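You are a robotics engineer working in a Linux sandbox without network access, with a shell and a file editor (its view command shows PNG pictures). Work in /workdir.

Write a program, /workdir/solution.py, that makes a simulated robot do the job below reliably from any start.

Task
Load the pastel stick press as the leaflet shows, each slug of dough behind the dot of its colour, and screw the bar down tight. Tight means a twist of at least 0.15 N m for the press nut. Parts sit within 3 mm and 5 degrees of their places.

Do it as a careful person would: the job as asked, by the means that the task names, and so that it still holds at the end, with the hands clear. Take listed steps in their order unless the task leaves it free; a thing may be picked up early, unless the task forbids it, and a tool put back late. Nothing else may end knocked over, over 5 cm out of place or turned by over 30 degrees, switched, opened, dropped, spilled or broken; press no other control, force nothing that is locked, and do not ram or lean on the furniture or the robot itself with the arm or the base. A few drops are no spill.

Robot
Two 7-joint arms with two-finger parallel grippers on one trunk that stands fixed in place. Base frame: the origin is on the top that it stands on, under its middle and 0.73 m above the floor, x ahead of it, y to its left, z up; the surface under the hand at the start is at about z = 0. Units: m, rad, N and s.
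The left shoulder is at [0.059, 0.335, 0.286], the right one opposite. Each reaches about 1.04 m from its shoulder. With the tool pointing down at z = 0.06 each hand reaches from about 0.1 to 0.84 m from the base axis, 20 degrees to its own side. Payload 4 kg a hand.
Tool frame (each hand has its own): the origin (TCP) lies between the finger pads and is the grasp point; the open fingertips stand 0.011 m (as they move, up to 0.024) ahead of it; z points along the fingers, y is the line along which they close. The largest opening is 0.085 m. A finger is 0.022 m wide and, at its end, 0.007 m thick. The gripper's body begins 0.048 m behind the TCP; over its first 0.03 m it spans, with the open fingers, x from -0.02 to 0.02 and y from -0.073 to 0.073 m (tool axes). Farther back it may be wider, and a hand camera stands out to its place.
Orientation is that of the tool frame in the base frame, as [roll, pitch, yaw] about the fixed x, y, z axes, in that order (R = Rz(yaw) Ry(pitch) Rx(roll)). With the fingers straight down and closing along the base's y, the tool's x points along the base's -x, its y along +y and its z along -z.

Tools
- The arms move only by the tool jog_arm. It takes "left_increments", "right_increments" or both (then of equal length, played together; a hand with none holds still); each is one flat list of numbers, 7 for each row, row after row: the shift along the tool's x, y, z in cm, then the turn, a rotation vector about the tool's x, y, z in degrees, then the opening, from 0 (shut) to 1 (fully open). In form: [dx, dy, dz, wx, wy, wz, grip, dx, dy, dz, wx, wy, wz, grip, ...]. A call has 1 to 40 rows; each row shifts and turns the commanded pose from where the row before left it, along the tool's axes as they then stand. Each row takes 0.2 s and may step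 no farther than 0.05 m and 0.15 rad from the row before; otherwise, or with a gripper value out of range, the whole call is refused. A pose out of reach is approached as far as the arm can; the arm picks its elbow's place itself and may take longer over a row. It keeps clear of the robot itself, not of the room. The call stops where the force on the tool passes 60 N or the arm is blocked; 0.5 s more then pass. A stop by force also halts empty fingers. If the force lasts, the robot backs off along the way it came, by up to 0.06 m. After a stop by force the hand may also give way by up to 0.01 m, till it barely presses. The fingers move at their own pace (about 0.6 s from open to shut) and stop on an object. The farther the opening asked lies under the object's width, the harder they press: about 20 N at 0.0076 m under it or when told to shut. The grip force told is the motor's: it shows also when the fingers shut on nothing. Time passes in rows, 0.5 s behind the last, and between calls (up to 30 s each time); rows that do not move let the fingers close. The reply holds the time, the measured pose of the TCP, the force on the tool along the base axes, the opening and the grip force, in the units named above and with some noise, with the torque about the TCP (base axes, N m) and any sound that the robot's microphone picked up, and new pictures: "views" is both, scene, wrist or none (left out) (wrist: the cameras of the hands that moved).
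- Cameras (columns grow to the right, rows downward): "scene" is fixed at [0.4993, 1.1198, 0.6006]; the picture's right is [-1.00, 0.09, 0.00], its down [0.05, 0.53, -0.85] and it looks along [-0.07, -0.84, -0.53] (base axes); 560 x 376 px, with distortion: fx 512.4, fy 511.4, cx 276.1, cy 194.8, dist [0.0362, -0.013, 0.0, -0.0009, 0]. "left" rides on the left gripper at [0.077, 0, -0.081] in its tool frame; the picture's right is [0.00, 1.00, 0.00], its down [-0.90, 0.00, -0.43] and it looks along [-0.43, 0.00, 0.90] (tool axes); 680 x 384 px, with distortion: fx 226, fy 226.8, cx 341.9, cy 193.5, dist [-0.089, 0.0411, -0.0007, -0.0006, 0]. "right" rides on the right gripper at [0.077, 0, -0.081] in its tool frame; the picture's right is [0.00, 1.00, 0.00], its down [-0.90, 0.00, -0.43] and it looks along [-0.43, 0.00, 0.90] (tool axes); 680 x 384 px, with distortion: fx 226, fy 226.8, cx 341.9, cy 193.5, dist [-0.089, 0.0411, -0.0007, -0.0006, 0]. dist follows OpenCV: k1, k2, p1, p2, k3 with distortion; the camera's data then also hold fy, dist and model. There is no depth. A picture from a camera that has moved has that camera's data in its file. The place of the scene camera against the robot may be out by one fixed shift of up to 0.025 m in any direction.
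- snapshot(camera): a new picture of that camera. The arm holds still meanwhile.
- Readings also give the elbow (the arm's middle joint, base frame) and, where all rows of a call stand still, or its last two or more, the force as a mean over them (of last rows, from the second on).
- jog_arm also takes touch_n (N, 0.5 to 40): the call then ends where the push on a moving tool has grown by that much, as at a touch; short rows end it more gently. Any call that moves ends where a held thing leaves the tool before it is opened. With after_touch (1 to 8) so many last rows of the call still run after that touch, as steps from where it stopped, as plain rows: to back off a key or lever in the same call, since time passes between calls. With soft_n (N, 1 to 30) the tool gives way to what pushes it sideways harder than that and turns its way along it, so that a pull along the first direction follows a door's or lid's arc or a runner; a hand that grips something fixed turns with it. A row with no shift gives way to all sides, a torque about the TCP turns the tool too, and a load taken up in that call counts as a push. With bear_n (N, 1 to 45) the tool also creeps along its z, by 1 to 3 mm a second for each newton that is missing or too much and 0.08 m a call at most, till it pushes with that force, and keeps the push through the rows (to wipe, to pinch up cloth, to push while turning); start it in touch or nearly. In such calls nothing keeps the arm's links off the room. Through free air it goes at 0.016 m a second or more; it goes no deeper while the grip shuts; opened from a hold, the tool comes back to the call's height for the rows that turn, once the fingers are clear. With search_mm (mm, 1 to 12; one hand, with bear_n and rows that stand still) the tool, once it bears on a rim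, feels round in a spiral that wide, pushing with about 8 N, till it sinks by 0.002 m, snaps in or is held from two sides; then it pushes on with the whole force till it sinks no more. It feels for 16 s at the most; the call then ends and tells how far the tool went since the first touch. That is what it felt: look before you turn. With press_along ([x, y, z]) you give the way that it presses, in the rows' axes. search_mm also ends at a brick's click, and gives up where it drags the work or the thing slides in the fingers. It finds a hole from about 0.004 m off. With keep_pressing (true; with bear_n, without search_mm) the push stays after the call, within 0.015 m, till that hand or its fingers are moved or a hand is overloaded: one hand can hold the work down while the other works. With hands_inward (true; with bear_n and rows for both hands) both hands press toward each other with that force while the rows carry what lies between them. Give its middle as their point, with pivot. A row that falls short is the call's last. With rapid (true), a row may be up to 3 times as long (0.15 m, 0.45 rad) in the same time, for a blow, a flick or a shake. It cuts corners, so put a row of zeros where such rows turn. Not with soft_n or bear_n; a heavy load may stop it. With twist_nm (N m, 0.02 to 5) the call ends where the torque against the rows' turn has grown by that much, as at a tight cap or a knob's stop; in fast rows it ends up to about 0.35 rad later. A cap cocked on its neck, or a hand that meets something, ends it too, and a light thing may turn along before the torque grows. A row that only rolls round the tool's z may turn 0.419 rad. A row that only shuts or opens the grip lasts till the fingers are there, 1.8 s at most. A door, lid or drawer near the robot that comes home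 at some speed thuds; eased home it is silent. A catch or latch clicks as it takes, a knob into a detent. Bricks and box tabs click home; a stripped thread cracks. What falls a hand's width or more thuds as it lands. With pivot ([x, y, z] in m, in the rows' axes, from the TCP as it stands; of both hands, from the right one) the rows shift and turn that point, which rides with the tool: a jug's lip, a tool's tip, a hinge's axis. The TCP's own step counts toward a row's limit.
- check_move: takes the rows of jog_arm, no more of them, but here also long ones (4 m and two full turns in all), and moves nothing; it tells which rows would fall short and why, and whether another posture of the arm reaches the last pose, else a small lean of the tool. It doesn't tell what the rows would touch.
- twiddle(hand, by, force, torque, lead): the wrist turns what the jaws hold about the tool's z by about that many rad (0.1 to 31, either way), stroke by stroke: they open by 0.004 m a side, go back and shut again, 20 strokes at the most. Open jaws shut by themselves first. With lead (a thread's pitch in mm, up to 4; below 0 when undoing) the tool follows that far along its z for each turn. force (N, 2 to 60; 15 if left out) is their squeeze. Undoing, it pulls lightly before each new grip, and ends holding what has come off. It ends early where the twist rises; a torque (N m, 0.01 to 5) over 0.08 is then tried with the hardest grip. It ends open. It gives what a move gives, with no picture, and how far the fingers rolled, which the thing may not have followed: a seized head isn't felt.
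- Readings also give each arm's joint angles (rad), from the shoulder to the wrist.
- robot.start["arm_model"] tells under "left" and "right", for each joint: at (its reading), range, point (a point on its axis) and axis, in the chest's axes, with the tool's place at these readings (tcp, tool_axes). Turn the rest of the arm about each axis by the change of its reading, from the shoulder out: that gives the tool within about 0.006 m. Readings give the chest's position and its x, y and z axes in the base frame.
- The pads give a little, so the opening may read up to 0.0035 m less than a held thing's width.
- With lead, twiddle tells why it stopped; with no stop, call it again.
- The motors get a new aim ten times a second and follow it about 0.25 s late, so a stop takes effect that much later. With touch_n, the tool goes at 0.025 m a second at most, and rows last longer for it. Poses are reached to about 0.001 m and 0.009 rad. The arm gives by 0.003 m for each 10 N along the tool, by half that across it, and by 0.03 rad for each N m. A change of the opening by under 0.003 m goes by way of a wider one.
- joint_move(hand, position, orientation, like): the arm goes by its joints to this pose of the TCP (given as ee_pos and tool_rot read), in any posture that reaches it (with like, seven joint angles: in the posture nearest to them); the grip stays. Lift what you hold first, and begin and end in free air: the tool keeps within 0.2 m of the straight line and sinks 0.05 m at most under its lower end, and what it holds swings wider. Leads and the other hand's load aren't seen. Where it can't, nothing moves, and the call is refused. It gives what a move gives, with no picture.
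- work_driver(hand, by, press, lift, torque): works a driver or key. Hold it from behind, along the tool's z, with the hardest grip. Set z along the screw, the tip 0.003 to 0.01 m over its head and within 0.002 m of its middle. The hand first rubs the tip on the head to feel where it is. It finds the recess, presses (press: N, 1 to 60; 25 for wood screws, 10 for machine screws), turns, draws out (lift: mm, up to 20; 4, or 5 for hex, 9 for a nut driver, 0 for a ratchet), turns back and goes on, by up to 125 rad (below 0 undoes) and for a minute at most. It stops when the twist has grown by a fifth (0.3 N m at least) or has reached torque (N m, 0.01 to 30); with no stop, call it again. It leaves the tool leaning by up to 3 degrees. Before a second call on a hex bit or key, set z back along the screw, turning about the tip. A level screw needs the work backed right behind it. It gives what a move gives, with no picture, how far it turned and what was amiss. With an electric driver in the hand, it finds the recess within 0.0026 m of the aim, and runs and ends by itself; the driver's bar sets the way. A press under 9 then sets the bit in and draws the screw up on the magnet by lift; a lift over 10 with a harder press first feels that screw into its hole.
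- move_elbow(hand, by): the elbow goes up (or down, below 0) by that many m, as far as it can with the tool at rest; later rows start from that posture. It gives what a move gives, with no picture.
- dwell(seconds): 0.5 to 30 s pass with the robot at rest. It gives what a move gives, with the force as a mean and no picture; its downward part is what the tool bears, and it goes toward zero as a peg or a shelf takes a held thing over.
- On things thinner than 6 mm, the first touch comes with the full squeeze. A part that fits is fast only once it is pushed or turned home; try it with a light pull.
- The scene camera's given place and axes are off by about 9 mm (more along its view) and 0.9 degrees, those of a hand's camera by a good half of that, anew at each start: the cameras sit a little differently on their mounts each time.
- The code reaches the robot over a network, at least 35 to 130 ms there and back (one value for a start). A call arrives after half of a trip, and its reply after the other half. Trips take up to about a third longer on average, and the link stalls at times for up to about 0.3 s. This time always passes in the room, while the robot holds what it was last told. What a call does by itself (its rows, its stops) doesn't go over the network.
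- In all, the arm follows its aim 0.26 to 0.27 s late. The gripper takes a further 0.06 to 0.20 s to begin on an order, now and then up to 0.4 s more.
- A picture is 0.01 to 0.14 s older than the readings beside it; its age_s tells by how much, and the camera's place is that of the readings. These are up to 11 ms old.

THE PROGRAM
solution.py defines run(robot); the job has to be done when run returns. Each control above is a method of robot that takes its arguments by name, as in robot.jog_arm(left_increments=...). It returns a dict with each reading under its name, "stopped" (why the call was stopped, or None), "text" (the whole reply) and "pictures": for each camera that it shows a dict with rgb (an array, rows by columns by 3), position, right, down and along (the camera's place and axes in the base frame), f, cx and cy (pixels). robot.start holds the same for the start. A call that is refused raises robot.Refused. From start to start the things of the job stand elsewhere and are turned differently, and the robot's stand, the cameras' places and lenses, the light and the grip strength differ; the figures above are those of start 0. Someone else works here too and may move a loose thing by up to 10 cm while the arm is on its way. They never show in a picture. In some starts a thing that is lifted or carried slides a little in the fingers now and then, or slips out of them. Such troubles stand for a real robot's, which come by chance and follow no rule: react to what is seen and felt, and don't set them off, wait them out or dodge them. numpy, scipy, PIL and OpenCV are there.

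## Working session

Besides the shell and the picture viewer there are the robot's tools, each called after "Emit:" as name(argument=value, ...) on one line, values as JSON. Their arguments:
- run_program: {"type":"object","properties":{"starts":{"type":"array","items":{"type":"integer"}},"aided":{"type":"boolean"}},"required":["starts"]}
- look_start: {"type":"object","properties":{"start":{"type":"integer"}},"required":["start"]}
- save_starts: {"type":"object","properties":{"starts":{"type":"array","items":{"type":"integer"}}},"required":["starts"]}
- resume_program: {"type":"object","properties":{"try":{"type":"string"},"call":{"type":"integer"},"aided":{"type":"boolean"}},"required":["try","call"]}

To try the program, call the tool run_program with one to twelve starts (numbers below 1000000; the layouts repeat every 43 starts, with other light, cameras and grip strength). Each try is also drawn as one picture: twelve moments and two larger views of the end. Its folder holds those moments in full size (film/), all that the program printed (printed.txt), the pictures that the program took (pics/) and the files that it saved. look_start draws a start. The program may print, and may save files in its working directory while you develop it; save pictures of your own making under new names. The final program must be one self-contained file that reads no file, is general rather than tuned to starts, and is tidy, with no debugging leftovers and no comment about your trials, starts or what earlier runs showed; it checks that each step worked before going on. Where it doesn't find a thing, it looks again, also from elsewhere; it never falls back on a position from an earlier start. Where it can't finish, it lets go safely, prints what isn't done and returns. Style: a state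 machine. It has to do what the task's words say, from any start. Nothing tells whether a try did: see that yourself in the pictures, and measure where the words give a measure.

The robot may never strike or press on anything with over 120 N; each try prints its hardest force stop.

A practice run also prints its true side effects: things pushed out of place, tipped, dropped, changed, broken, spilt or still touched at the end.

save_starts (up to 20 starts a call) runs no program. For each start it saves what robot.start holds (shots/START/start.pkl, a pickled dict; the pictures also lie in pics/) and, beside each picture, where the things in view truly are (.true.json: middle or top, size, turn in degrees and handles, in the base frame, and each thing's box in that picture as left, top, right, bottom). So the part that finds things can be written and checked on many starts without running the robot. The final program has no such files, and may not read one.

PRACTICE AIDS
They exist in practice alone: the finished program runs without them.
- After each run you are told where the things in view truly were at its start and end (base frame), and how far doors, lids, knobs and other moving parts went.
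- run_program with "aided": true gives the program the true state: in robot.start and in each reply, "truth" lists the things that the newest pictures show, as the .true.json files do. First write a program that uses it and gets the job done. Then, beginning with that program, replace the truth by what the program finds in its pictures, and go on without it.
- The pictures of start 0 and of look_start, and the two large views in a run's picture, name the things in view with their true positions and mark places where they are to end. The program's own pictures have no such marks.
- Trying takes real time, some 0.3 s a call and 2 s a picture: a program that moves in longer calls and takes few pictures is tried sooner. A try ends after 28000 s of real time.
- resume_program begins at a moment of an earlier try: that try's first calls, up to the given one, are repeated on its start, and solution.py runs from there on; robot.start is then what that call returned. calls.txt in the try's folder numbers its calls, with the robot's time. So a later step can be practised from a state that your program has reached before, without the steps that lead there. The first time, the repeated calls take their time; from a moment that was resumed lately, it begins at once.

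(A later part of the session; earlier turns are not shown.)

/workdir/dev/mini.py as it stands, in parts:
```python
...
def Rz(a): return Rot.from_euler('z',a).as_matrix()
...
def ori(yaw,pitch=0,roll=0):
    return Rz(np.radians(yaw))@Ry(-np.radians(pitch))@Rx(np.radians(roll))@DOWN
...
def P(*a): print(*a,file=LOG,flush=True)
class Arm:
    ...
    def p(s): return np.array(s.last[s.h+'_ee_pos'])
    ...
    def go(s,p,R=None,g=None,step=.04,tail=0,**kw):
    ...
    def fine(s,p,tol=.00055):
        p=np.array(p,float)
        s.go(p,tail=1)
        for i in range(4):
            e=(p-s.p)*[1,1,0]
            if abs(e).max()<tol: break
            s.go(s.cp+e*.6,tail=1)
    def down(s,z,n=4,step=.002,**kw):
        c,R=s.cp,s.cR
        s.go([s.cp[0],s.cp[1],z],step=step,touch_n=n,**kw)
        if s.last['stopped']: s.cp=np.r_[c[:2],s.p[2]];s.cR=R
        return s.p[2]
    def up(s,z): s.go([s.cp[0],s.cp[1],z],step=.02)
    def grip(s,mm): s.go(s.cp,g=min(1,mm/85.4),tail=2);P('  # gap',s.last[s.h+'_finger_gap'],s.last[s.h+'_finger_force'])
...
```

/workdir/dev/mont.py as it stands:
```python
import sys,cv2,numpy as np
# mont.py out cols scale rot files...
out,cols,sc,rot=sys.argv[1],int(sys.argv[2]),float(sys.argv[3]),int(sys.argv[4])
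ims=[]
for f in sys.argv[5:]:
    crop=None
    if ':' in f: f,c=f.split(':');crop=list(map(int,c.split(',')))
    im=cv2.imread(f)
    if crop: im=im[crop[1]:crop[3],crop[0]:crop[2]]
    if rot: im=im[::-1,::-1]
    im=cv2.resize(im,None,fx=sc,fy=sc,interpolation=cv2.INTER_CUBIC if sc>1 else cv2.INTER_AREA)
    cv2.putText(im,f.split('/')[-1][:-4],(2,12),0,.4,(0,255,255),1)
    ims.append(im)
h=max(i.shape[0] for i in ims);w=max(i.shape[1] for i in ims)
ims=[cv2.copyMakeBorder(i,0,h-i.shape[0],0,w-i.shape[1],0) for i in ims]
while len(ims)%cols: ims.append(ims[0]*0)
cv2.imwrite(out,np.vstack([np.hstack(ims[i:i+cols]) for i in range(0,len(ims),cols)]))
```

```bash
cd /workdir; R=$(ls -d runs/* | tail -1); grep '#' $R/log.txt ; ls $R/pics/ | grep png| tr '\n' ' '
```

```text
# rammer 0 off (0, 0)
  # gap 0.0217 15.6
  # err [-0.4  0.  -1.   1.5] above seat -1.1 [-0.2, -0.4, 0.0] ([0.479, 0.424, 0.084], 1)
  # gap 0.0316 0.1
  #  ([0.478, 0.424, 0.084], 0)
# rammer 4 off (1.5, 0)
  # gap 0.0211 16.2
  # err [ 1.4 -0.5  1.7 -0.2] above seat 0.0 [0.9, -0.3, 0.6] ([0.366, 0.318, 0.084], 0)
  # gap 0.0323 0.0
  #  ([0.367, 0.318, 0.084], 0)
# rammer 2 off (0, 2.5)
  # gap 0.0213 15.9
# resync []
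  # err [ 0.6  2.6 -0.   3. ] above seat 16.0 [-0.3, 0.2, 0.3] ([0.424, 0.37, 0.098], 0)
  # retry [-0.2 -0.1] above seat 1.9 [-0.3, 0.4, 1.3]
  # gap 0.0322 0.0
  #  ([0.422, 0.372, 0.084], 0)
  # gap 0.0259 19.7
# bar 0.0036991182397435895 -6.387298941267247e-05 [3.14, 0.003, 0.764] [0.11, 0.1, -2.36]
# resync []
# bar bottom at 0.1332 [-0.4, -0.1, -1.0] [0.01, 0.01, 0.03]
# bar 0.0022211217222766633 -0.000445352077116707 [3.14, 0.003, 0.764] [-0.02, -0.06, -2.56]
# resync []
# bar bottom at 0.1332 [-0.4, -0.4, -1.8] [-0.01, -0.03, 0.0]
# bar 0.0011486549006672932 0.00017093918239229443 [3.14, 0.003, 0.764] [0.03, 0.05, -2.58]
# resync []
# bar bottom at 0.1066 [1.9, 1.0, -2.7] [0.01, 0.0, 0.01]
  # gap 0.0444 0.0
# resync []
# resync ['right hand out of reach, approached as far as the arm can: row 4 (row 4: joint 1, 7 at its end (1 is at the shoulder); short by 0.026 m and 0.035 rad)']
# resync ['right hand out of reach, approached as far as the arm can: row 1 (row 1: joint 1, 7 at its end (1 is at the shoulder); short by 0.037 m and 0.052 rad)']
# resync ['right hand out of reach, approached as far as the arm can: row 1 (row 1: joint 1, 7 at its end (1 is at the shoulder); short by 0.037 m and 0.0 rad)']
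# resync ['right hand out of reach, approached as far as the arm can: row 1 (row 1: joint 1, 7 at its end (1 is at the shoulder); short by 0.035 m and 0.0 rad)']
# resync ['right hand out of reach, approached as far as the arm can: row 1 (row 1: joint 1, 7 at its end (1 is at the shoulder); short by 0.037 m and 0.0 rad)']
# resync ['right hand out of reach, approached as far as the arm can: row 1 (row 1: joint 1, 7 at its end (1 is at the shoulder); short by 0.035 m and 0.0 rad)']
# resync ['right hand out of reach, approached as far as the arm can: row 1 (row 1: joint 1, 7 at its end (1 is at the shoulder); short by 0.036 m and 0.0 rad)']
# resync ['right hand out of reach, approached as far as the arm can: row 1 (row 1: joint 1, 7 at its end (1 is at the shoulder); short by 0.039 m and 0.0 rad)']
# resync ['right hand out of reach, approached as far as the arm can: row 1 (row 1: joint 1, 7 at its end (1 is at the shoulder); short by 0.034 m and 0.0 rad)']
# resync ['right hand out of reach, approached as far as the arm can: row 1 (row 1: joint 1, 7 at its end (1 is at the shoulder); short by 0.036 m and 0.0 rad)']
# resync ['right hand out of reach, approached as far as the arm can: row 1 (row 1: joint 1, 7 at its end (1 is at the shoulder); short by 0.036 m and 0.0 rad)']
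# resync ['right hand out of reach, approached as far as the arm can: row 1 (row 1: joint 1, 7 at its end (1 is at the shoulder); short by 0.034 m and 0.0 rad)']
  # gap 0.0198 0.1
# resync ['right hand out of reach, approached as far as the arm can: row 1 (row 1: joint 1, 7 at its end (1 is at the shoulder); short by 0.009 m and 0.0 rad)']
# resync ['right hand out of reach, approached as far as the arm can: row 1 (row 1: joint 1, 7 at its end (1 is at the shoulder); short by 0.026 m and 0.122 rad)']
# resync ['right hand out of reach, approached as far as the arm can: row 1 (row 1: joint 1, 7 at its end (1 is at the shoulder); short by 0.017 m and 0.122 rad)']
# resync ['right hand out of reach, approached as far as the arm can: row 1 (row 1: joint 1, 7 at its end (1 is at the shoulder); short by 0.035 m and 0.0 rad)']
# resync ['right hand out of reach, approached as far as the arm can: row 1 (row 1: joint 1, 7 at its end (1 is at the shoulder); short by 0.036 m and 0.0 rad)']
# resync ['right hand out of reach, approached as far as the arm can: row 1 (row 1: joint 1, 7 at its end (1 is at the shoulder); short by 0.036 m and 0.0 rad)']
# resync ['right hand out of reach, approached as far as the arm can: row 1 (row 1: joint 1, 7 at its end (1 is at the shoulder); short by 0.035 m and 0.0 rad)']
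# resync ['right hand out of reach, approached as far as the arm can: row 1 (row 1: joint 1, 7 at its end (1 is at the shoulder); short by 0.035 m and 0.0 rad)']
# nut err [-0.08132539 -0.30081083]
257_left.png 263_left.png 275_left.png 280_left.png 293_left.png 298_left.png 311_left.png 316_left.png 321_left.png 327_left.png 330_left.png 330_scene.png 332_left.png 332_scene.png 336_right.png 342_right.png 349_right.png 353_right.png 353_scene.png 359_right.png 
```

```bash
cd /workdir
grep -n "0.35 0.65" runs/010_start0/log.txt; grep -c '^go' runs/010_start0/log.txt;  grep '^go' runs/010_start0/log.txt | grep -n "0.35 0.65"; head -3 runs/010_start0/calls.txt; tail -2 runs/010_start0/calls.txt
cat dev/mini.py > solution.py; cat >> solution.py <<'E'
def run(robot):
    a=Arm(robot,'left');b=Arm(robot,'right')
    B=np.array([.4222,.3716]);u=Rz(np.radians(-136.08))[:2,0];v=np.array([-u[1],u[0]]);Y=-136.08
    n=(.1957,.3379)
    b.go([.3,-.1,.3],ori(-10));b.go([.22,.2,.15],ori(-40));b.go([*n,.1],ori(-136),g=.55,views='wrist');b.fine([*n,.05]);b.go(b.cp,views='wrist');b.fine([*n,.025]);b.grip(20);b.go(b.cp,views='wrist');b.up(.1)
    t=B+u*.112
    b.go([.22,.28,.18]);b.go([*t,.18],views='both');b.fine([*t,.134+.025+.004]);b.go(b.cp,views='wrist');P('# nut err',b.p[:2]-t)
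    z=b.down(.15,4,step=.001);P('# nut bottom',z-.025)
    pickle.dump(a.log+b.log,open('log.pkl','wb'))
    for i in range(5):
        t0=time.time();r=robot.twiddle(hand='right',by=20,force=15,torque=.25,lead=2);b.last=r
        P('#',time.time()-t0,[l for l in r['text'].split('\n') if not l.startswith(('left','chest'))],r['stopped'])
        robot.snapshot(camera='right')
        if r['stopped']: break
E
```

```text
110:go [0.35 0.65 0.25] err mm [-1.3 -0.2 -0.5] mrad [-3.5  2.1 -0.4] None F [1.0, -0.1, -0.2] gap 0.0444 t 422.3
107
82:go [0.35 0.65 0.25] err mm [-1.3 -0.2 -0.5] mrad [-3.5  2.1 -0.4] None F [1.0, -0.1, -0.2] gap 0.0444 t 422.3
1 1.8 s jog_arm
2 3.7 s jog_arm
3 6.7 s jog_arm
314 445.8 s jog_arm
315 446.6 s jog_arm
```

Emit:
resume_program(try="010_start0", call=290, aided=true)

```text
start 0: the program ran to its end; ended at 636 s after 24 calls; force stops 0; side effects: none; picture: runs/011_start0/film.png
truly, at the start (base frame, m): press base middle [0.422, 0.372, 0.067], turned -136.0 degrees; mould tube middle [0.685, 0.513, 0.034], turned -135.0 degrees; pastel dough slug middle [0.619, 0.556, 0.024], turned -136.0 degrees; rammer middle [0.338, 0.074, 0.022], turned -54.0 degrees; mould tube middle [0.404, 0.488, 0.03], turned 78.0 degrees; pastel dough slug middle [0.531, 0.535, 0.024], turned -136.0 degrees; rammer middle [0.275, 0.24, 0.022], turned 114.0 degrees; mould tube middle [0.409, 0.621, 0.03], turned -60.0 degrees; pastel dough slug middle [0.568, 0.571, 0.024], turned -136.0 degrees; rammer middle [0.219, 0.26, 0.022], turned -26.0 degrees; mould tube middle [0.697, 0.375, 0.03], turned -26.0 degrees; pastel dough slug middle [0.606, 0.607, 0.024], turned -136.0 degrees; rammer middle [0.232, 0.086, 0.022],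 turned 25.0 degrees; mould tube middle [0.767, 0.438, 0.03], turned 122.0 degrees; pastel dough slug middle [0.582, 0.52, 0.024], turned -136.0 degrees; rammer middle [0.343, 0.446, 0.022], turned -26.0 degrees
truly, at the end (base frame, m): press base middle [0.422, 0.372, 0.067], turned -136.0 degrees; mould tube middle [0.422, 0.372, 0.046], turned -137.0 degrees; pastel dough slug middle [0.478, 0.425, 0.042], turned -136.0 degrees; rammer middle [0.368, 0.318, 0.084], turned -90.0 degrees; mould tube middle [0.478, 0.424, 0.046], turned 31.0 degrees; pastel dough slug middle [0.451, 0.398, 0.042], turned -126.0 degrees; rammer middle [0.275, 0.24, 0.022], turned 114.0 degrees; mould tube middle [0.45, 0.398, 0.046], turned -62.0 degrees; pastel dough slug middle [0.422, 0.372, 0.042], turned -146.0 degrees; rammer middle [0.219, 0.26, 0.022], turned -26.0 degrees; mould tube middle [0.395, 0.345, 0.046], turned -116.0 degrees; pastel dough slug middle [0.395, 0.345, 0.042], turned -137.0 degrees; rammer middle [0.422, 0.372, 0.084], turned 29.0 degrees; mould tube middle [0.368, 0.319, 0.046], turned 29.0 degrees; pastel dough slug middle [0.368, 0.319, 0.042], turned -129.0 degrees; rammer middle [0.478, 0.424, 0.084], turned -27.0 degrees
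```

```bash
cd /workdir; R=$(ls -d runs/* | tail -1); grep '#' $R/log.txt | head -20; ls $R/pics/ | grep png| tr '\n' ' '; python3 dev/mont.py tmp/a.png 3 .9 0 $(ls $R/pics/*right.png | head -8) $R/pics/*scene.png
```

```text
  # gap 0.0285 19.9
# nut err [-0.00022539 -0.00031083]
# nut bottom 0.12810000000000002
# 59.49286651611328 ['clock: 511.1', 'right_ee_pos: [0.3414, 0.2942, 0.1497]', 'right_tool_rot: [-3.136, 0.004, -1.853]', 'right_force: [-0.6, 0.6, 0.5]', 'right_mean force: [0.22, 0.15, -0.1]', 'right_ft_torque: [-0.05, 0.01, -0.03]', 'right_finger_gap: 0.0441', 'right_finger_force: 0.1', 'right_joint angles: [1.25, 1.082, 0.4, 0.592, -0.349, 1.503, -2.883]', 'right_elbow: [0.1833, 0.0219, 0.4806]', 'fingers rolled: 15.184', 'strokes: 6'] None
# 71.86845064163208 ['clock: 583.3', 'right_ee_pos: [0.3412, 0.294, 0.1464]', 'right_tool_rot: [-3.122, -0.009, -1.682]', 'right_force: [0.5, 0.3, 0.4]', 'right_mean force: [0.14, -0.15, -0.08]', 'right_ft_torque: [0.01, 0.03, -0.03]', 'right_finger_gap: 0.0441', 'right_finger_force: 0.0', 'right_joint angles: [1.239, 1.087, 0.335, 0.579, -0.274, 1.501, -2.742]', 'right_elbow: [0.1842, 0.0211, 0.48]', 'fingers rolled: 15.533', 'strokes: 6'] None
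# 55.99752473831177 ['clock: 636.2', 'right_ee_pos: [0.3417, 0.294, 0.1446]', 'right_tool_rot: [3.129, -0.024, 0.077]', 'right_force: [0.7, -0.3, 0.1]', 'right_mean force: [-0.11, -0.11, 0.02]', 'right_ft_torque: [-0.03, -0.01, 0.03]', 'right_finger_gap: 0.0434', 'right_finger_force: 0.1', 'right_joint angles: [1.171, 1.08, 0.054, 0.583, -0.021, 1.477, -1.068]', 'right_elbow: [0.2067, 0.0095, 0.4836]', 'fingers rolled: 7.592', 'strokes: 5', 'stopped: the twist at the wrist rose to the torque asked for'] the twist at the wrist rose to the torque asked for
338_right.png 341_right.png 348_right.png 351_right.png 351_scene.png 353_right.png 357_right.png 360_right.png 363_right.png 
```

View /workdir/tmp/a.png

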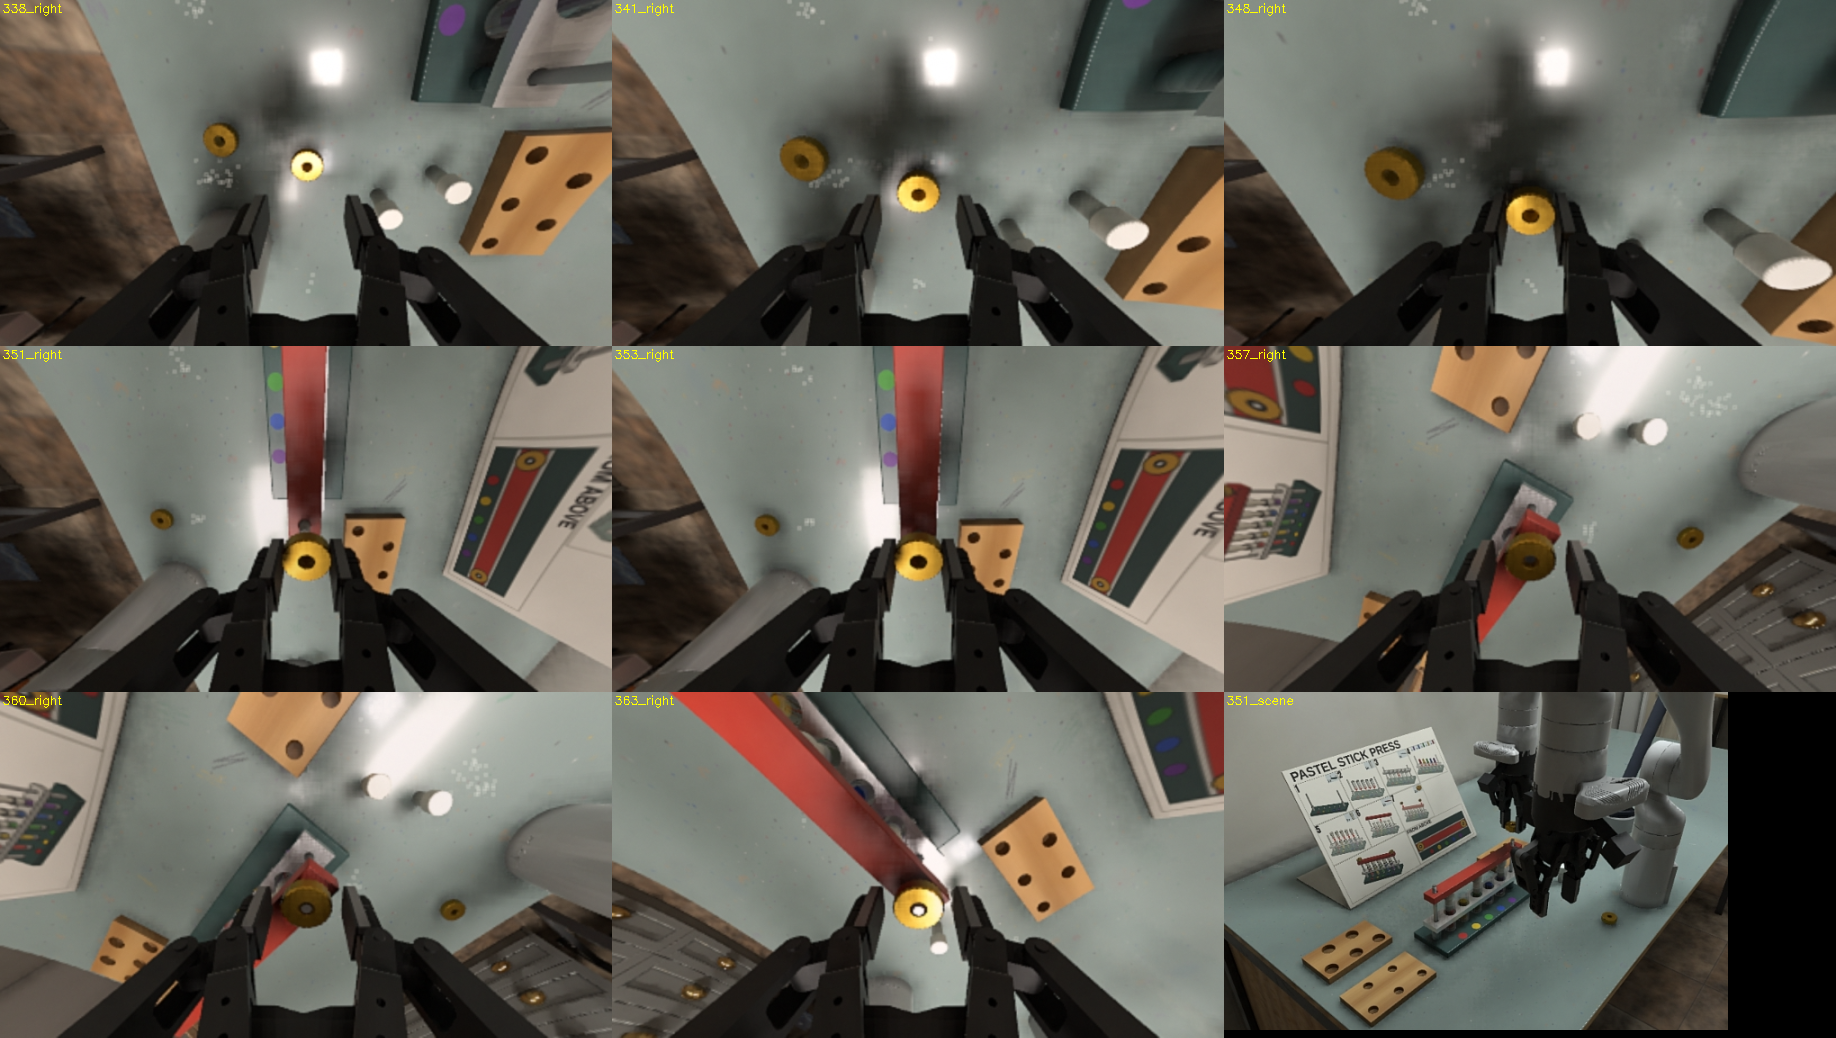

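```bash
cd /workdir; df -h . | tail -1
mkdir -p dev/src; cat > dev/src/00_head.py <<'E'
"""Loads the pastel stick press as its leaflet shows and screws the bar down.

Order: mould tubes on the studs, guide plate, slugs behind their dots, rammers, bar, nuts.
Lengths are in mm and angles in rad, except where the robot's controls are called.
"""
from dataclasses import dataclass, field, replace
from functools import lru_cache

import cv2
import numpy as np
from scipy import ndimage
from scipy.spatial.transform import Rotation

PI = np.pi
DEG = PI / 180
UP = np.array([0.0, 0.0, 1.0])


class Trouble(Exception):
    """A step did not work out."""

E
cat > dev/src/10_geometry.py <<'E'

# ---------------------------------------------------------------- geometry

def vec(*values):
    return np.array(values, float)


def norm(v):
    return np.linalg.norm(v, axis=-1)


def unit(v):
    return v / np.maximum(norm(v), 1e-9)[..., None]


def wrap(angle, period=2 * PI):
    return (angle + period / 2) % period - period / 2


def heading(angle):
    return np.stack([np.cos(angle), np.sin(angle), np.zeros_like(angle)], -1)


def bearing(v):
    return np.arctan2(v[..., 1], v[..., 0])


def at_height(point, z):
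    return vec(point[0], point[1], z)


def turn(rotvec):
    return cv2.Rodrigues(np.asarray(rotvec, float))[0]


def turn_of(matrix):
    return Rotation.from_matrix(matrix).as_rotvec()


def yawed(angle):
    return turn(UP * angle)


def turn_between(a, b):
    """The shortest turn that takes direction a to direction b."""
    axis = np.cross(a, b)
    return unit(axis) * np.arctan2(norm(axis), a @ b)


TOOL_DOWN = np.diag([-1.0, 1.0, -1.0])


def tool_axes(yaw, pitch=0.0):
    """The tool facing yaw with its camera behind it; pitch swings the fingers forward."""
    return yawed(yaw) @ turn(vec(0, -pitch, 0)) @ TOOL_DOWN


def lean_and_yaw(axes):
    lean = turn_between(-UP, axes[:, 2])
    return lean, bearing(-(turn(-lean) @ axes)[:, 0])


@dataclass(frozen=True)
class Pose:
    at: np.ndarray
    axes: np.ndarray

    def __matmul__(self, other):
        return Pose(self.outer(other.at), self.axes @ other.axes)

    def outer(self, points):
        return points @ self.axes.T + self.at

    def inner(self, points):
        return (points - self.at) @ self.axes

    def inverse(self):
        return Pose(-self.at @ self.axes, self.axes.T)

    def shifted(self, by):
        return Pose(self.at + by, self.axes)

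    def toward(self, other, share):
        return Pose(self.at + share * (other.at - self.at),
                    self.axes @ turn(share * turn_of(self.axes.T @ other.axes)))

    def angle_to(self, other):
        return norm(turn_of(self.axes.T @ other.axes))


def level_pose(x, y, z=0.0, yaw=0.0):
    return Pose(vec(x, y, z), yawed(yaw))


def straight(start, end, step=45.0, swing=0.14):
    """Poses along the straight way from start (left out) to end."""
    count = int(max(1, np.ceil(norm(end.at - start.at) / step), np.ceil(start.angle_to(end) / swing)))
    return [start.toward(end, (i + 1) / count) for i in range(count)]

E
cat > dev/src/20_arm.py <<'E'

# ---------------------------------------------------------------- the arms

FULL_GAP = 85.4
UPPER_ARM, FOREARM, WRIST_TO_TCP = 421.0, 314.3, 309.5
REACH_MIN, REACH_MAX = 255.0, 724.0       # shoulder to wrist
SWING_RADIUS = 265.0                      # the wrist passes its own shoulder at least this far off
ROLL_MARGIN = 20 * DEG                    # kept from the ends of the last joint


def fingertip(gap):
    """How far the fingertips stand ahead of the TCP."""
    return np.interp(gap, [0, 12, 26, 38, 52, 68, 85], [24.0, 24.4, 24.1, 22.8, 20.8, 17.0, 11.0])


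class Arm:
    """One arm: its readings, the pose it was last told, and what it can reach."""

    def __init__(self, link, name):
        self.link, self.name = link, name
        model = link.robot.start["arm_model"][name]
        chest = vec(*link.robot.start["chest position"])
        self.shoulder = 1000 * (chest + vec(*model["point"][0][:2], model["point"][1][2]))
        self.mirror = -np.sign(model["axis"][0][2])
        self.aim = self.pose
        self.opening = self.gap
        self.lens = Lens()

    def reading(self, key):
        return self.link.readings[f"{self.name}_{key}"]

    @property
    def pose(self):
        return Pose(1000 * vec(*self.reading("ee_pos")),
                    Rotation.from_euler("xyz", self.reading("tool_rot")).as_matrix())

    @property
    def gap(self):
        return 1000 * self.reading("finger_gap")

    # -- reach

    @staticmethod
    def wrist(pose):
        return pose.at - WRIST_TO_TCP * pose.axes[:, 2]

    def elbow(self, pose):
        """Where the elbow is when it stands upright over the line to the wrist."""
        span = self.wrist(pose) - self.shoulder
        length = np.clip(norm(span), 150.0, UPPER_ARM + FOREARM - 0.1)
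        along = (length ** 2 + UPPER_ARM ** 2 - FOREARM ** 2) / (2 * length)
        ahead = unit(span)
        return self.shoulder + along * ahead + np.sqrt(UPPER_ARM ** 2 - along ** 2) * unit(UP - ahead[2] * ahead)

    def posture(self, pose):
        """The joint angles that reach pose with the elbow upright."""
        wrist, elbow = self.wrist(pose), self.elbow(pose)
        azimuth = bearing(wrist - self.shoulder)
        upper, fore = (np.arctan2(v @ heading(azimuth), v[2]) for v in (elbow - self.shoulder, wrist - elbow))
        fore = upper + (fore - upper) % (2 * PI)
        rest = (yawed(azimuth) @ turn(vec(0, fore, 0))).T @ pose.axes
        twist = wrap(np.arctan2(rest[1, 2], rest[0, 2]), PI)
        rest = yawed(-twist) @ rest
        bend = np.arctan2(rest[0, 2], rest[2, 2])
        roll = bearing((turn(vec(0, -bend, 0)) @ rest)[:, 0])
        m = self.mirror
        return vec(-m * azimuth, upper, 0, fore - upper, -m * twist, bend, m * wrap(PI - roll))

    def reaches(self, pose):
        if not REACH_MIN <= norm(self.wrist(pose) - self.shoulder) <= REACH_MAX:
            return False
        joints = np.abs(self.posture(pose))
        return joints[1] < 2.1 and joints[4] < 1.25 and joints[5] < 1.95 and joints[6] < PI - ROLL_MARGIN

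    def swing(self, start, end):
        """Poses from start to end that pass round the shoulder and keep off the last joint's stop."""
        ends = []
        for pose in (start, end):
            wrist = self.wrist(pose) - self.shoulder
            lean, yaw = lean_and_yaw(pose.axes)
            roll = -self.mirror * self.posture(pose)[6]
            facing = roll + wrap(yaw - bearing(wrist) - PI - roll)
            ends.append(np.r_[wrist, yawed(-bearing(wrist)) @ lean, facing, min(norm(wrist[:2]), SWING_RADIUS)])
        fine = []
        for share in np.linspace(0, 1, 41)[1:-1]:
            mix = ends[0] + share * (ends[1] - ends[0])
            azimuth = bearing(mix[:3])
            wrist = heading(azimuth) * max(norm(mix[:2]), mix[7]) + UP * mix[2]
            axes = yawed(azimuth) @ turn(mix[3:6]) @ tool_axes(mix[6] + PI)
            fine.append(Pose(self.shoulder + wrist + WRIST_TO_TCP * axes[:, 2], axes))
        fine = [start] + fine + [end]
        effort = np.cumsum([0] + [max(norm(b.at - a.at) / 44, a.angle_to(b) / 0.135) + 1e-6
                                  for a, b in zip(fine, fine[1:])])
        marks = np.interp(np.linspace(0, effort[-1], int(np.ceil(effort[-1])) + 1)[1:-1], effort, range(len(fine)))
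        return [fine[int(m)].toward(fine[int(m) + 1], m % 1) for m in marks] + [end]

    # -- moves

    def rows(self, path):
        rows, last = [], self.aim
        for goal in path:
            for pose in straight(last, goal, 49.0, 0.148):
                step = last.inverse() @ pose
                grip = np.clip(self.opening / FULL_GAP, 0, 1)
                rows.append((pose, [*(step.at / 10), *(turn_of(step.axes) / DEG), grip]))
                last = pose
        return rows

    def increments(self, rows):
        return {f"{self.name}_increments": [float(value) for _, row in rows for value in row]}

    def follow(self, path, look=False, **options):
        """Moves along the poses. Gives whether a touch ended the move; any other stop is a Trouble."""
        rows = self.rows(path)
        for first in range(0, len(rows), 40):
            batch = rows[first:first + 40]
            views = "wrist" if look and first + 40 >= len(rows) else "none"
            reply = self.link.call("jog_arm", views=views, **self.increments(batch), **options)
            short = [text for key, text in reply.items() if "out of reach" in key]
            if reply["stopped"] and "as was asked" in reply["stopped"]:
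                way = unit(batch[-1][0].at - self.aim.at)
                self.aim = self.aim.shifted(way * ((self.pose.at - self.aim.at) @ way))
                return True
            if reply["stopped"] or short:
                self.aim = self.pose
                raise Trouble(f"the {self.name} arm stopped: {reply['stopped'] or short[0]}")
            self.aim = batch[-1][0]
            self.aim = self.aim.toward(self.pose, 0.25 if norm(self.pose.at - self.aim.at) < 5 else 1)
        return False

    def move(self, pose, step=45.0, **options):
        return self.follow(straight(self.aim, pose, step), **options)

    def set_opening(self, gap):
        self.opening = gap
        self.follow([self.aim] * 2)

    def view(self):
        """The picture that came with the last move, or a new one."""
        if self.name not in self.link.pictures:
            self.link.call("snapshot", camera=self.name)
        return View(self.link.pictures[self.name], self.pose, self.gap, self.lens)

    def straighten(self):
        """Brings the elbow back upright if it has wandered; the hand must be in free air."""
        wanted = self.posture(self.aim)
        off = np.abs(wanted - self.reading("joint angles"))
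        if norm(1000 * vec(*self.reading("elbow")) - self.elbow(self.aim)) < 70 and off.max() < 0.6:
            return
        try:
            self.link.call("joint_move", hand=self.name, position=list(self.aim.at / 1000), like=list(wanted),
                           orientation=list(Rotation.from_matrix(self.aim.axes).as_euler("xyz")))
            self.aim = self.pose
        except self.link.robot.Refused:
            pass


class Link:
    """The robot's controls, with the newest readings and pictures."""

    def __init__(self, robot):
        self.robot = robot
        self.readings = dict(robot.start)
        self.pictures = robot.start["pictures"]

    def call(self, control, **arguments):
        reply = getattr(self.robot, control)(**arguments)
        self.readings.update(reply)
        self.pictures = reply["pictures"]
        return reply

E
cat > dev/harness.py <<'E'


# ======== development harness (not part of the final program)
import pickle as _pickle, time as _time, traceback as _tb
_LOG = open('log.txt', 'w')
def P(*a): print(*a, file=_LOG, flush=True)
class _Rec:
    def __init__(s, robot):
        s.r = robot; s.Refused = robot.Refused; s.start = robot.start; s.f = open('rec.pkl', 'wb'); s.n = 0
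        s.truth = robot.start.get('truth'); s.t0 = _time.time(); s.clock = 0
        s.save('start', {}, robot.start)
    def save(s, name, kw, r):
        if isinstance(r, dict):
            r = dict(r); r['pictures'] = {c: dict(p, rgb=cv2.imencode('.png', p['rgb'])[1]) for c, p in r['pictures'].items()}
        _pickle.dump((name, kw, r), s.f); s.f.flush()
        if s.f.tell() > 35e6: s.k = getattr(s, 'k', 0) + 1; s.f = open(f'rec{s.k}.pkl', 'wb')
    def __getattr__(s, name):
        if name == 'k': raise AttributeError
        def call(**kw):
            try: r = getattr(s.r, name)(**kw)
            except s.Refused as e:
                s.save(name, kw, str(e)); P('REFUSED', name, e); raise
            s.n += 1; s.save(name, kw, r); s.truth = r.get('truth', s.truth); s.clock = r.get('clock', s.clock)
            odd = [l for l in r['text'].split('\n') if not l.startswith(('left_', 'right_', 'clock', 'chest', 'left joints', 'right joints', 'every row')) and 'as was asked' not in l and l]
            if odd: P(f'  [{s.n} {name}]', odd)
            return r
        return call
E
cat > tmp/exp.py <<'E'
class Lens: pass
def run(robot):
    rec=_Rec(robot);L=Link(rec);arms=[Arm(L,n) for n in('left','right')]
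    T0=robot.start['truth'];B=1000*vec(*[t for t in T0 if 'base' in t['name']][0]['centre'])
    a,b=arms if B[1]>0 else arms[::-1];s=np.sign(B[1])
    for x in arms: x.move(Pose(at_height(x.aim.at,max(330,x.aim.at[2])),x.aim.axes)); P(x.name,x.posture(x.aim).round(2),x.reading('joint angles'))
    def polar(x,az,r,z,psi,pitch=0): return Pose(at_height(x.shoulder+heading(az)*r,z),tool_axes(az+psi*DEG,pitch*DEG))
    def go(x,p,look=False):
        try: x.follow(x.swing(x.aim,p)+[p]*look,look=look)
        except Trouble as e: P(e)
        P(round(_time.time()-rec.t0),rec.clock,(x.pose.at-p.at).round(1),x.posture(x.aim).round(2),x.reading('joint angles'),round(norm(1000*vec(*x.reading('elbow'))-x.elbow(x.aim))))
        x.straighten()
    go(b,polar(b,s*45*DEG,280,400,-40 if s>0 else -320),True)
    c=(5 if s>0 else 5)*DEG
    plan=[(45,330,-30),(0,300,-30),(-55,300,-40),(-10,520,-40),(15,620,-30),(40,560,-40),(45,480,-90),(15,450,-90),(-25,350,-100),(-30,330,-180),(20,350,-190),(20,580,-200),(10,480,-270)]
    if s<0: plan=[(-35,330,-330),(-30,560,-330),(-10,620,-330),(15,560,-320),(5,300,-330),(55,300,-320),(40,400,-270),(0,450,-270),(-20,580,-200),(-10,350,-170),(40,330,-180),(-25,480,-90),(0,450,-90)]
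    for az,r,psi in plan: go(a,polar(a,az*DEG,r,320,psi),True)
    go(a,Pose(at_height(B,250),tool_axes(bearing(B-a.shoulder)-PI)),True)
    def truth(): return [(t['name'],1000*vec(*t['centre']),t['tilt'],t['yaw']) for t in rec.truth]
    def moved(ref,skip=None):
        T=truth()
        for n,c,tl,yw in T:
            if skip is not None and norm(c-skip)<3: continue
            d=min(norm(c-c2) for n2,c2,_,_ in ref if n2==n)
            if d>4: P('# MOVED',rec.n,rec.clock,n,c,tl,round(d));ref.append((n,c,tl,yw))
    ref=[(t['name'],1000*vec(*t['centre']),0,0) for t in T0];moved(ref)
    by=[t for t in T0 if 'base' in t['name']][0]['yaw']*DEG;posts=[B+k*112*heading(by) for k in(-1,1)]
    for name,c,_,_ in list(ref):
        r=norm((c-a.shoulder)[:2])
        if 'base' in name or not 300<r<680 or min(norm((c-p)[:2]) for p in posts)<85: continue
        if (c[0]-c[1] if s>0 else -c[0]-c[1])>(200 if s>0 else 50): continue
        w,zg={'m':(23,60),'r':(22,50),'p':(15,52)}[name[0]]
        az=bearing(c-a.shoulder)
        R=max([tool_axes(az-k*DEG) for k in(60,120,180,240,300)],key=lambda R:min(min(norm((c+77*R[:,0]-p)[:2]) for p in posts),130)-R.T[0]@a.aim.axes[:,0]*-10)
        try:
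            go(a,Pose(at_height(c,215),R));a.opening=w+16;a.move(Pose(at_height(c,zg+45),R),look=True);moved(ref)
            c2=min((t[1] for t in truth() if t[0]==name),key=lambda x:norm(x-c))
            if norm(c2-c)>5: continue
            a.move(Pose(at_height(c,zg),R));moved(ref);a.set_opening(w-12)
            out=[]
            def note():
                t=min((t for t in truth() if t[0]==name),key=lambda t:norm(t[1]-a.pose.at));out.append((*a.pose.inner(t[1]).round().astype(int).tolist(),t[2]));moved(ref,t[1])
            try:
                note();a.move(Pose(at_height(c,215),R));note()
                go(a,Pose(at_height(B+unit(B-a.shoulder)*40,215),R),True);note()
                go(a,Pose(at_height(c,215),R),True);note()
                a.move(Pose(at_height(c,zg+15),R));note();a.move(Pose(at_height(c,zg),R),step=3,touch_n=4);note()
            finally: P('# carry',name,out)
        except Trouble as e: P('#',e);L.call('snapshot',camera='scene');moved(ref)
        a.set_opening(w+14);a.move(Pose(at_height(a.aim.at,215),a.aim.axes))
    P('# real',_time.time()-rec.t0)
E
cat dev/src/{00,10,20}*.py dev/harness.py tmp/exp.py > solution.py
```

```text
/dev/vda        252G  1.7G   80G   2% /
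```

Emit:
run_program(starts=[1,2], aided=true)

```text
start 1: the program ran to its end; ended at 240 s after 110 calls; force stops 0; side effects: none; picture: runs/012_start1/film.png
truly, at the start (base frame, m): press base middle [0.315, 0.406, 0.067], turned -48.0 degrees; mould tube middle [0.681, 0.356, 0.03], turned 138.0 degrees; pastel dough slug middle [0.583, 0.486, 0.024], turned -139.0 degrees; rammer middle [0.239, 0.19, 0.022], turned -133.0 degrees; mould tube middle [0.719, 0.383, 0.03], turned -69.0 degrees; pastel dough slug middle [0.493, 0.47, 0.024], turned -139.0 degrees; rammer middle [0.395, 0.097, 0.022], turned -162.0 degrees; mould tube middle [0.437, 0.66, 0.03], turned 152.0 degrees; pastel dough slug middle [0.533, 0.504, 0.024], turned -139.0 degrees; rammer middle [0.175, 0.168, 0.022], turned 45.0 degrees; mould tube middle [0.633, 0.292, 0.03], turned 153.0 degrees; pastel dough slug middle [0.572, 0.538, 0.024], turned -139.0 degrees; rammer middle [0.34, 0.239, 0.022], turned 87.0 degrees; mould tube middle [0.452, 0.412, 0.03], turned 116.0 degrees; pastel dough slug middle [0.543, 0.452, 0.024], turned -139.0 degrees; rammer middle [0.187, 0.389, 0.022], turned 14.0 degrees
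truly, at the end (base frame, m): press base middle [0.315, 0.406, 0.067], turned -48.0 degrees; mould tube middle [0.681, 0.356, 0.03], turned 138.0 degrees; pastel dough slug middle [0.582, 0.486, 0.024], turned -139.0 degrees; rammer middle [0.239, 0.19, 0.022], turned -133.0 degrees; mould tube middle [0.719, 0.383, 0.03], turned -69.0 degrees; pastel dough slug middle [0.492, 0.469, 0.024], turned -144.0 degrees; rammer middle [0.395, 0.097, 0.022], turned -162.0 degrees; mould tube middle [0.438, 0.66, 0.03], turned 152.0 degrees; pastel dough slug middle [0.532, 0.503, 0.024], turned -140.0 degrees; rammer middle [0.175, 0.168, 0.022], turned 45.0 degrees; mould tube middle [0.633, 0.292, 0.03], turned 153.0 degrees; pastel dough slug middle [0.57, 0.537, 0.024], turned -139.0 degrees; rammer middle [0.34, 0.239, 0.022], turned 87.0 degrees; mould tube middle [0.453, 0.412, 0.03], turned 118.0 degrees; pastel dough slug middle [0.542, 0.451, 0.024], turned -139.0 degrees; rammer middle [0.187, 0.389, 0.022], turned 14.0 degrees

start 2: the program ran to its end; ended at 249 s after 90 calls; force stops 0; side effects: none; picture: runs/012_start2/film.png
truly, at the start (base frame, m): press base middle [0.672, -0.406, 0.067], turned -125.0 degrees; mould tube middle [0.732, -0.512, 0.03], turned -172.0 degrees; pastel dough slug middle [0.721, -0.674, 0.024], turned 136.0 degrees; rammer middle [0.39, -0.568, 0.022], turned 97.0 degrees; mould tube middle [0.513, -0.716, 0.03], turned 149.0 degrees; pastel dough slug middle [0.696, -0.587, 0.024], turned 136.0 degrees; rammer middle [0.493, -0.398, 0.022], turned 116.0 degrees; mould tube middle [0.798, -0.457, 0.03], turned 126.0 degrees; pastel dough slug middle [0.734, -0.623, 0.024], turned 136.0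 degrees; rammer middle [0.591, -0.292, 0.022], turned -129.0 degrees; mould tube middle [0.55, -0.691, 0.03], turned 46.0 degrees; pastel dough slug middle [0.772, -0.659, 0.024], turned 136.0 degrees; rammer middle [0.457, -0.193, 0.022], turned 28.0 degrees; mould tube middle [0.556, -0.779, 0.03], turned -118.0 degrees; pastel dough slug middle [0.683, -0.638, 0.024], turned 136.0 degrees; rammer middle [0.318, -0.162, 0.022], turned 180.0 degrees
truly, at the end (base frame, m): press base middle [0.672, -0.406, 0.067], turned -125.0 degrees; mould tube middle [0.732, -0.512, 0.03], turned -172.0 degrees; pastel dough slug middle [0.721, -0.674, 0.024], turned 136.0 degrees; rammer middle [0.39, -0.568, 0.022], turned 97.0 degrees; mould tube middle [0.513, -0.716, 0.03], turned 149.0 degrees; pastel dough slug middle [0.696, -0.587, 0.024], turned 136.0 degrees; rammer middle [0.493, -0.398, 0.022], turned 116.0 degrees; mould tube middle [0.798, -0.457, 0.03], turned 126.0 degrees; pastel dough slug middle [0.734, -0.623, 0.024], turned 136.0 degrees; rammer middle [0.6, -0.296, 0.022], turned -131.0 degrees; mould tube middle [0.55, -0.691, 0.03], turned 46.0 degrees; pastel dough slug middle [0.772, -0.659, 0.024], turned 136.0 degrees; rammer middle [0.457, -0.193, 0.022], turned 29.0 degrees; mould tube middle [0.556, -0.779, 0.03], turned -118.0 degrees; pastel dough slug middle [0.683, -0.638, 0.024], turned 136.0 degrees; rammer middle [0.318, -0.162, 0.022], turned 179.0 degrees
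```

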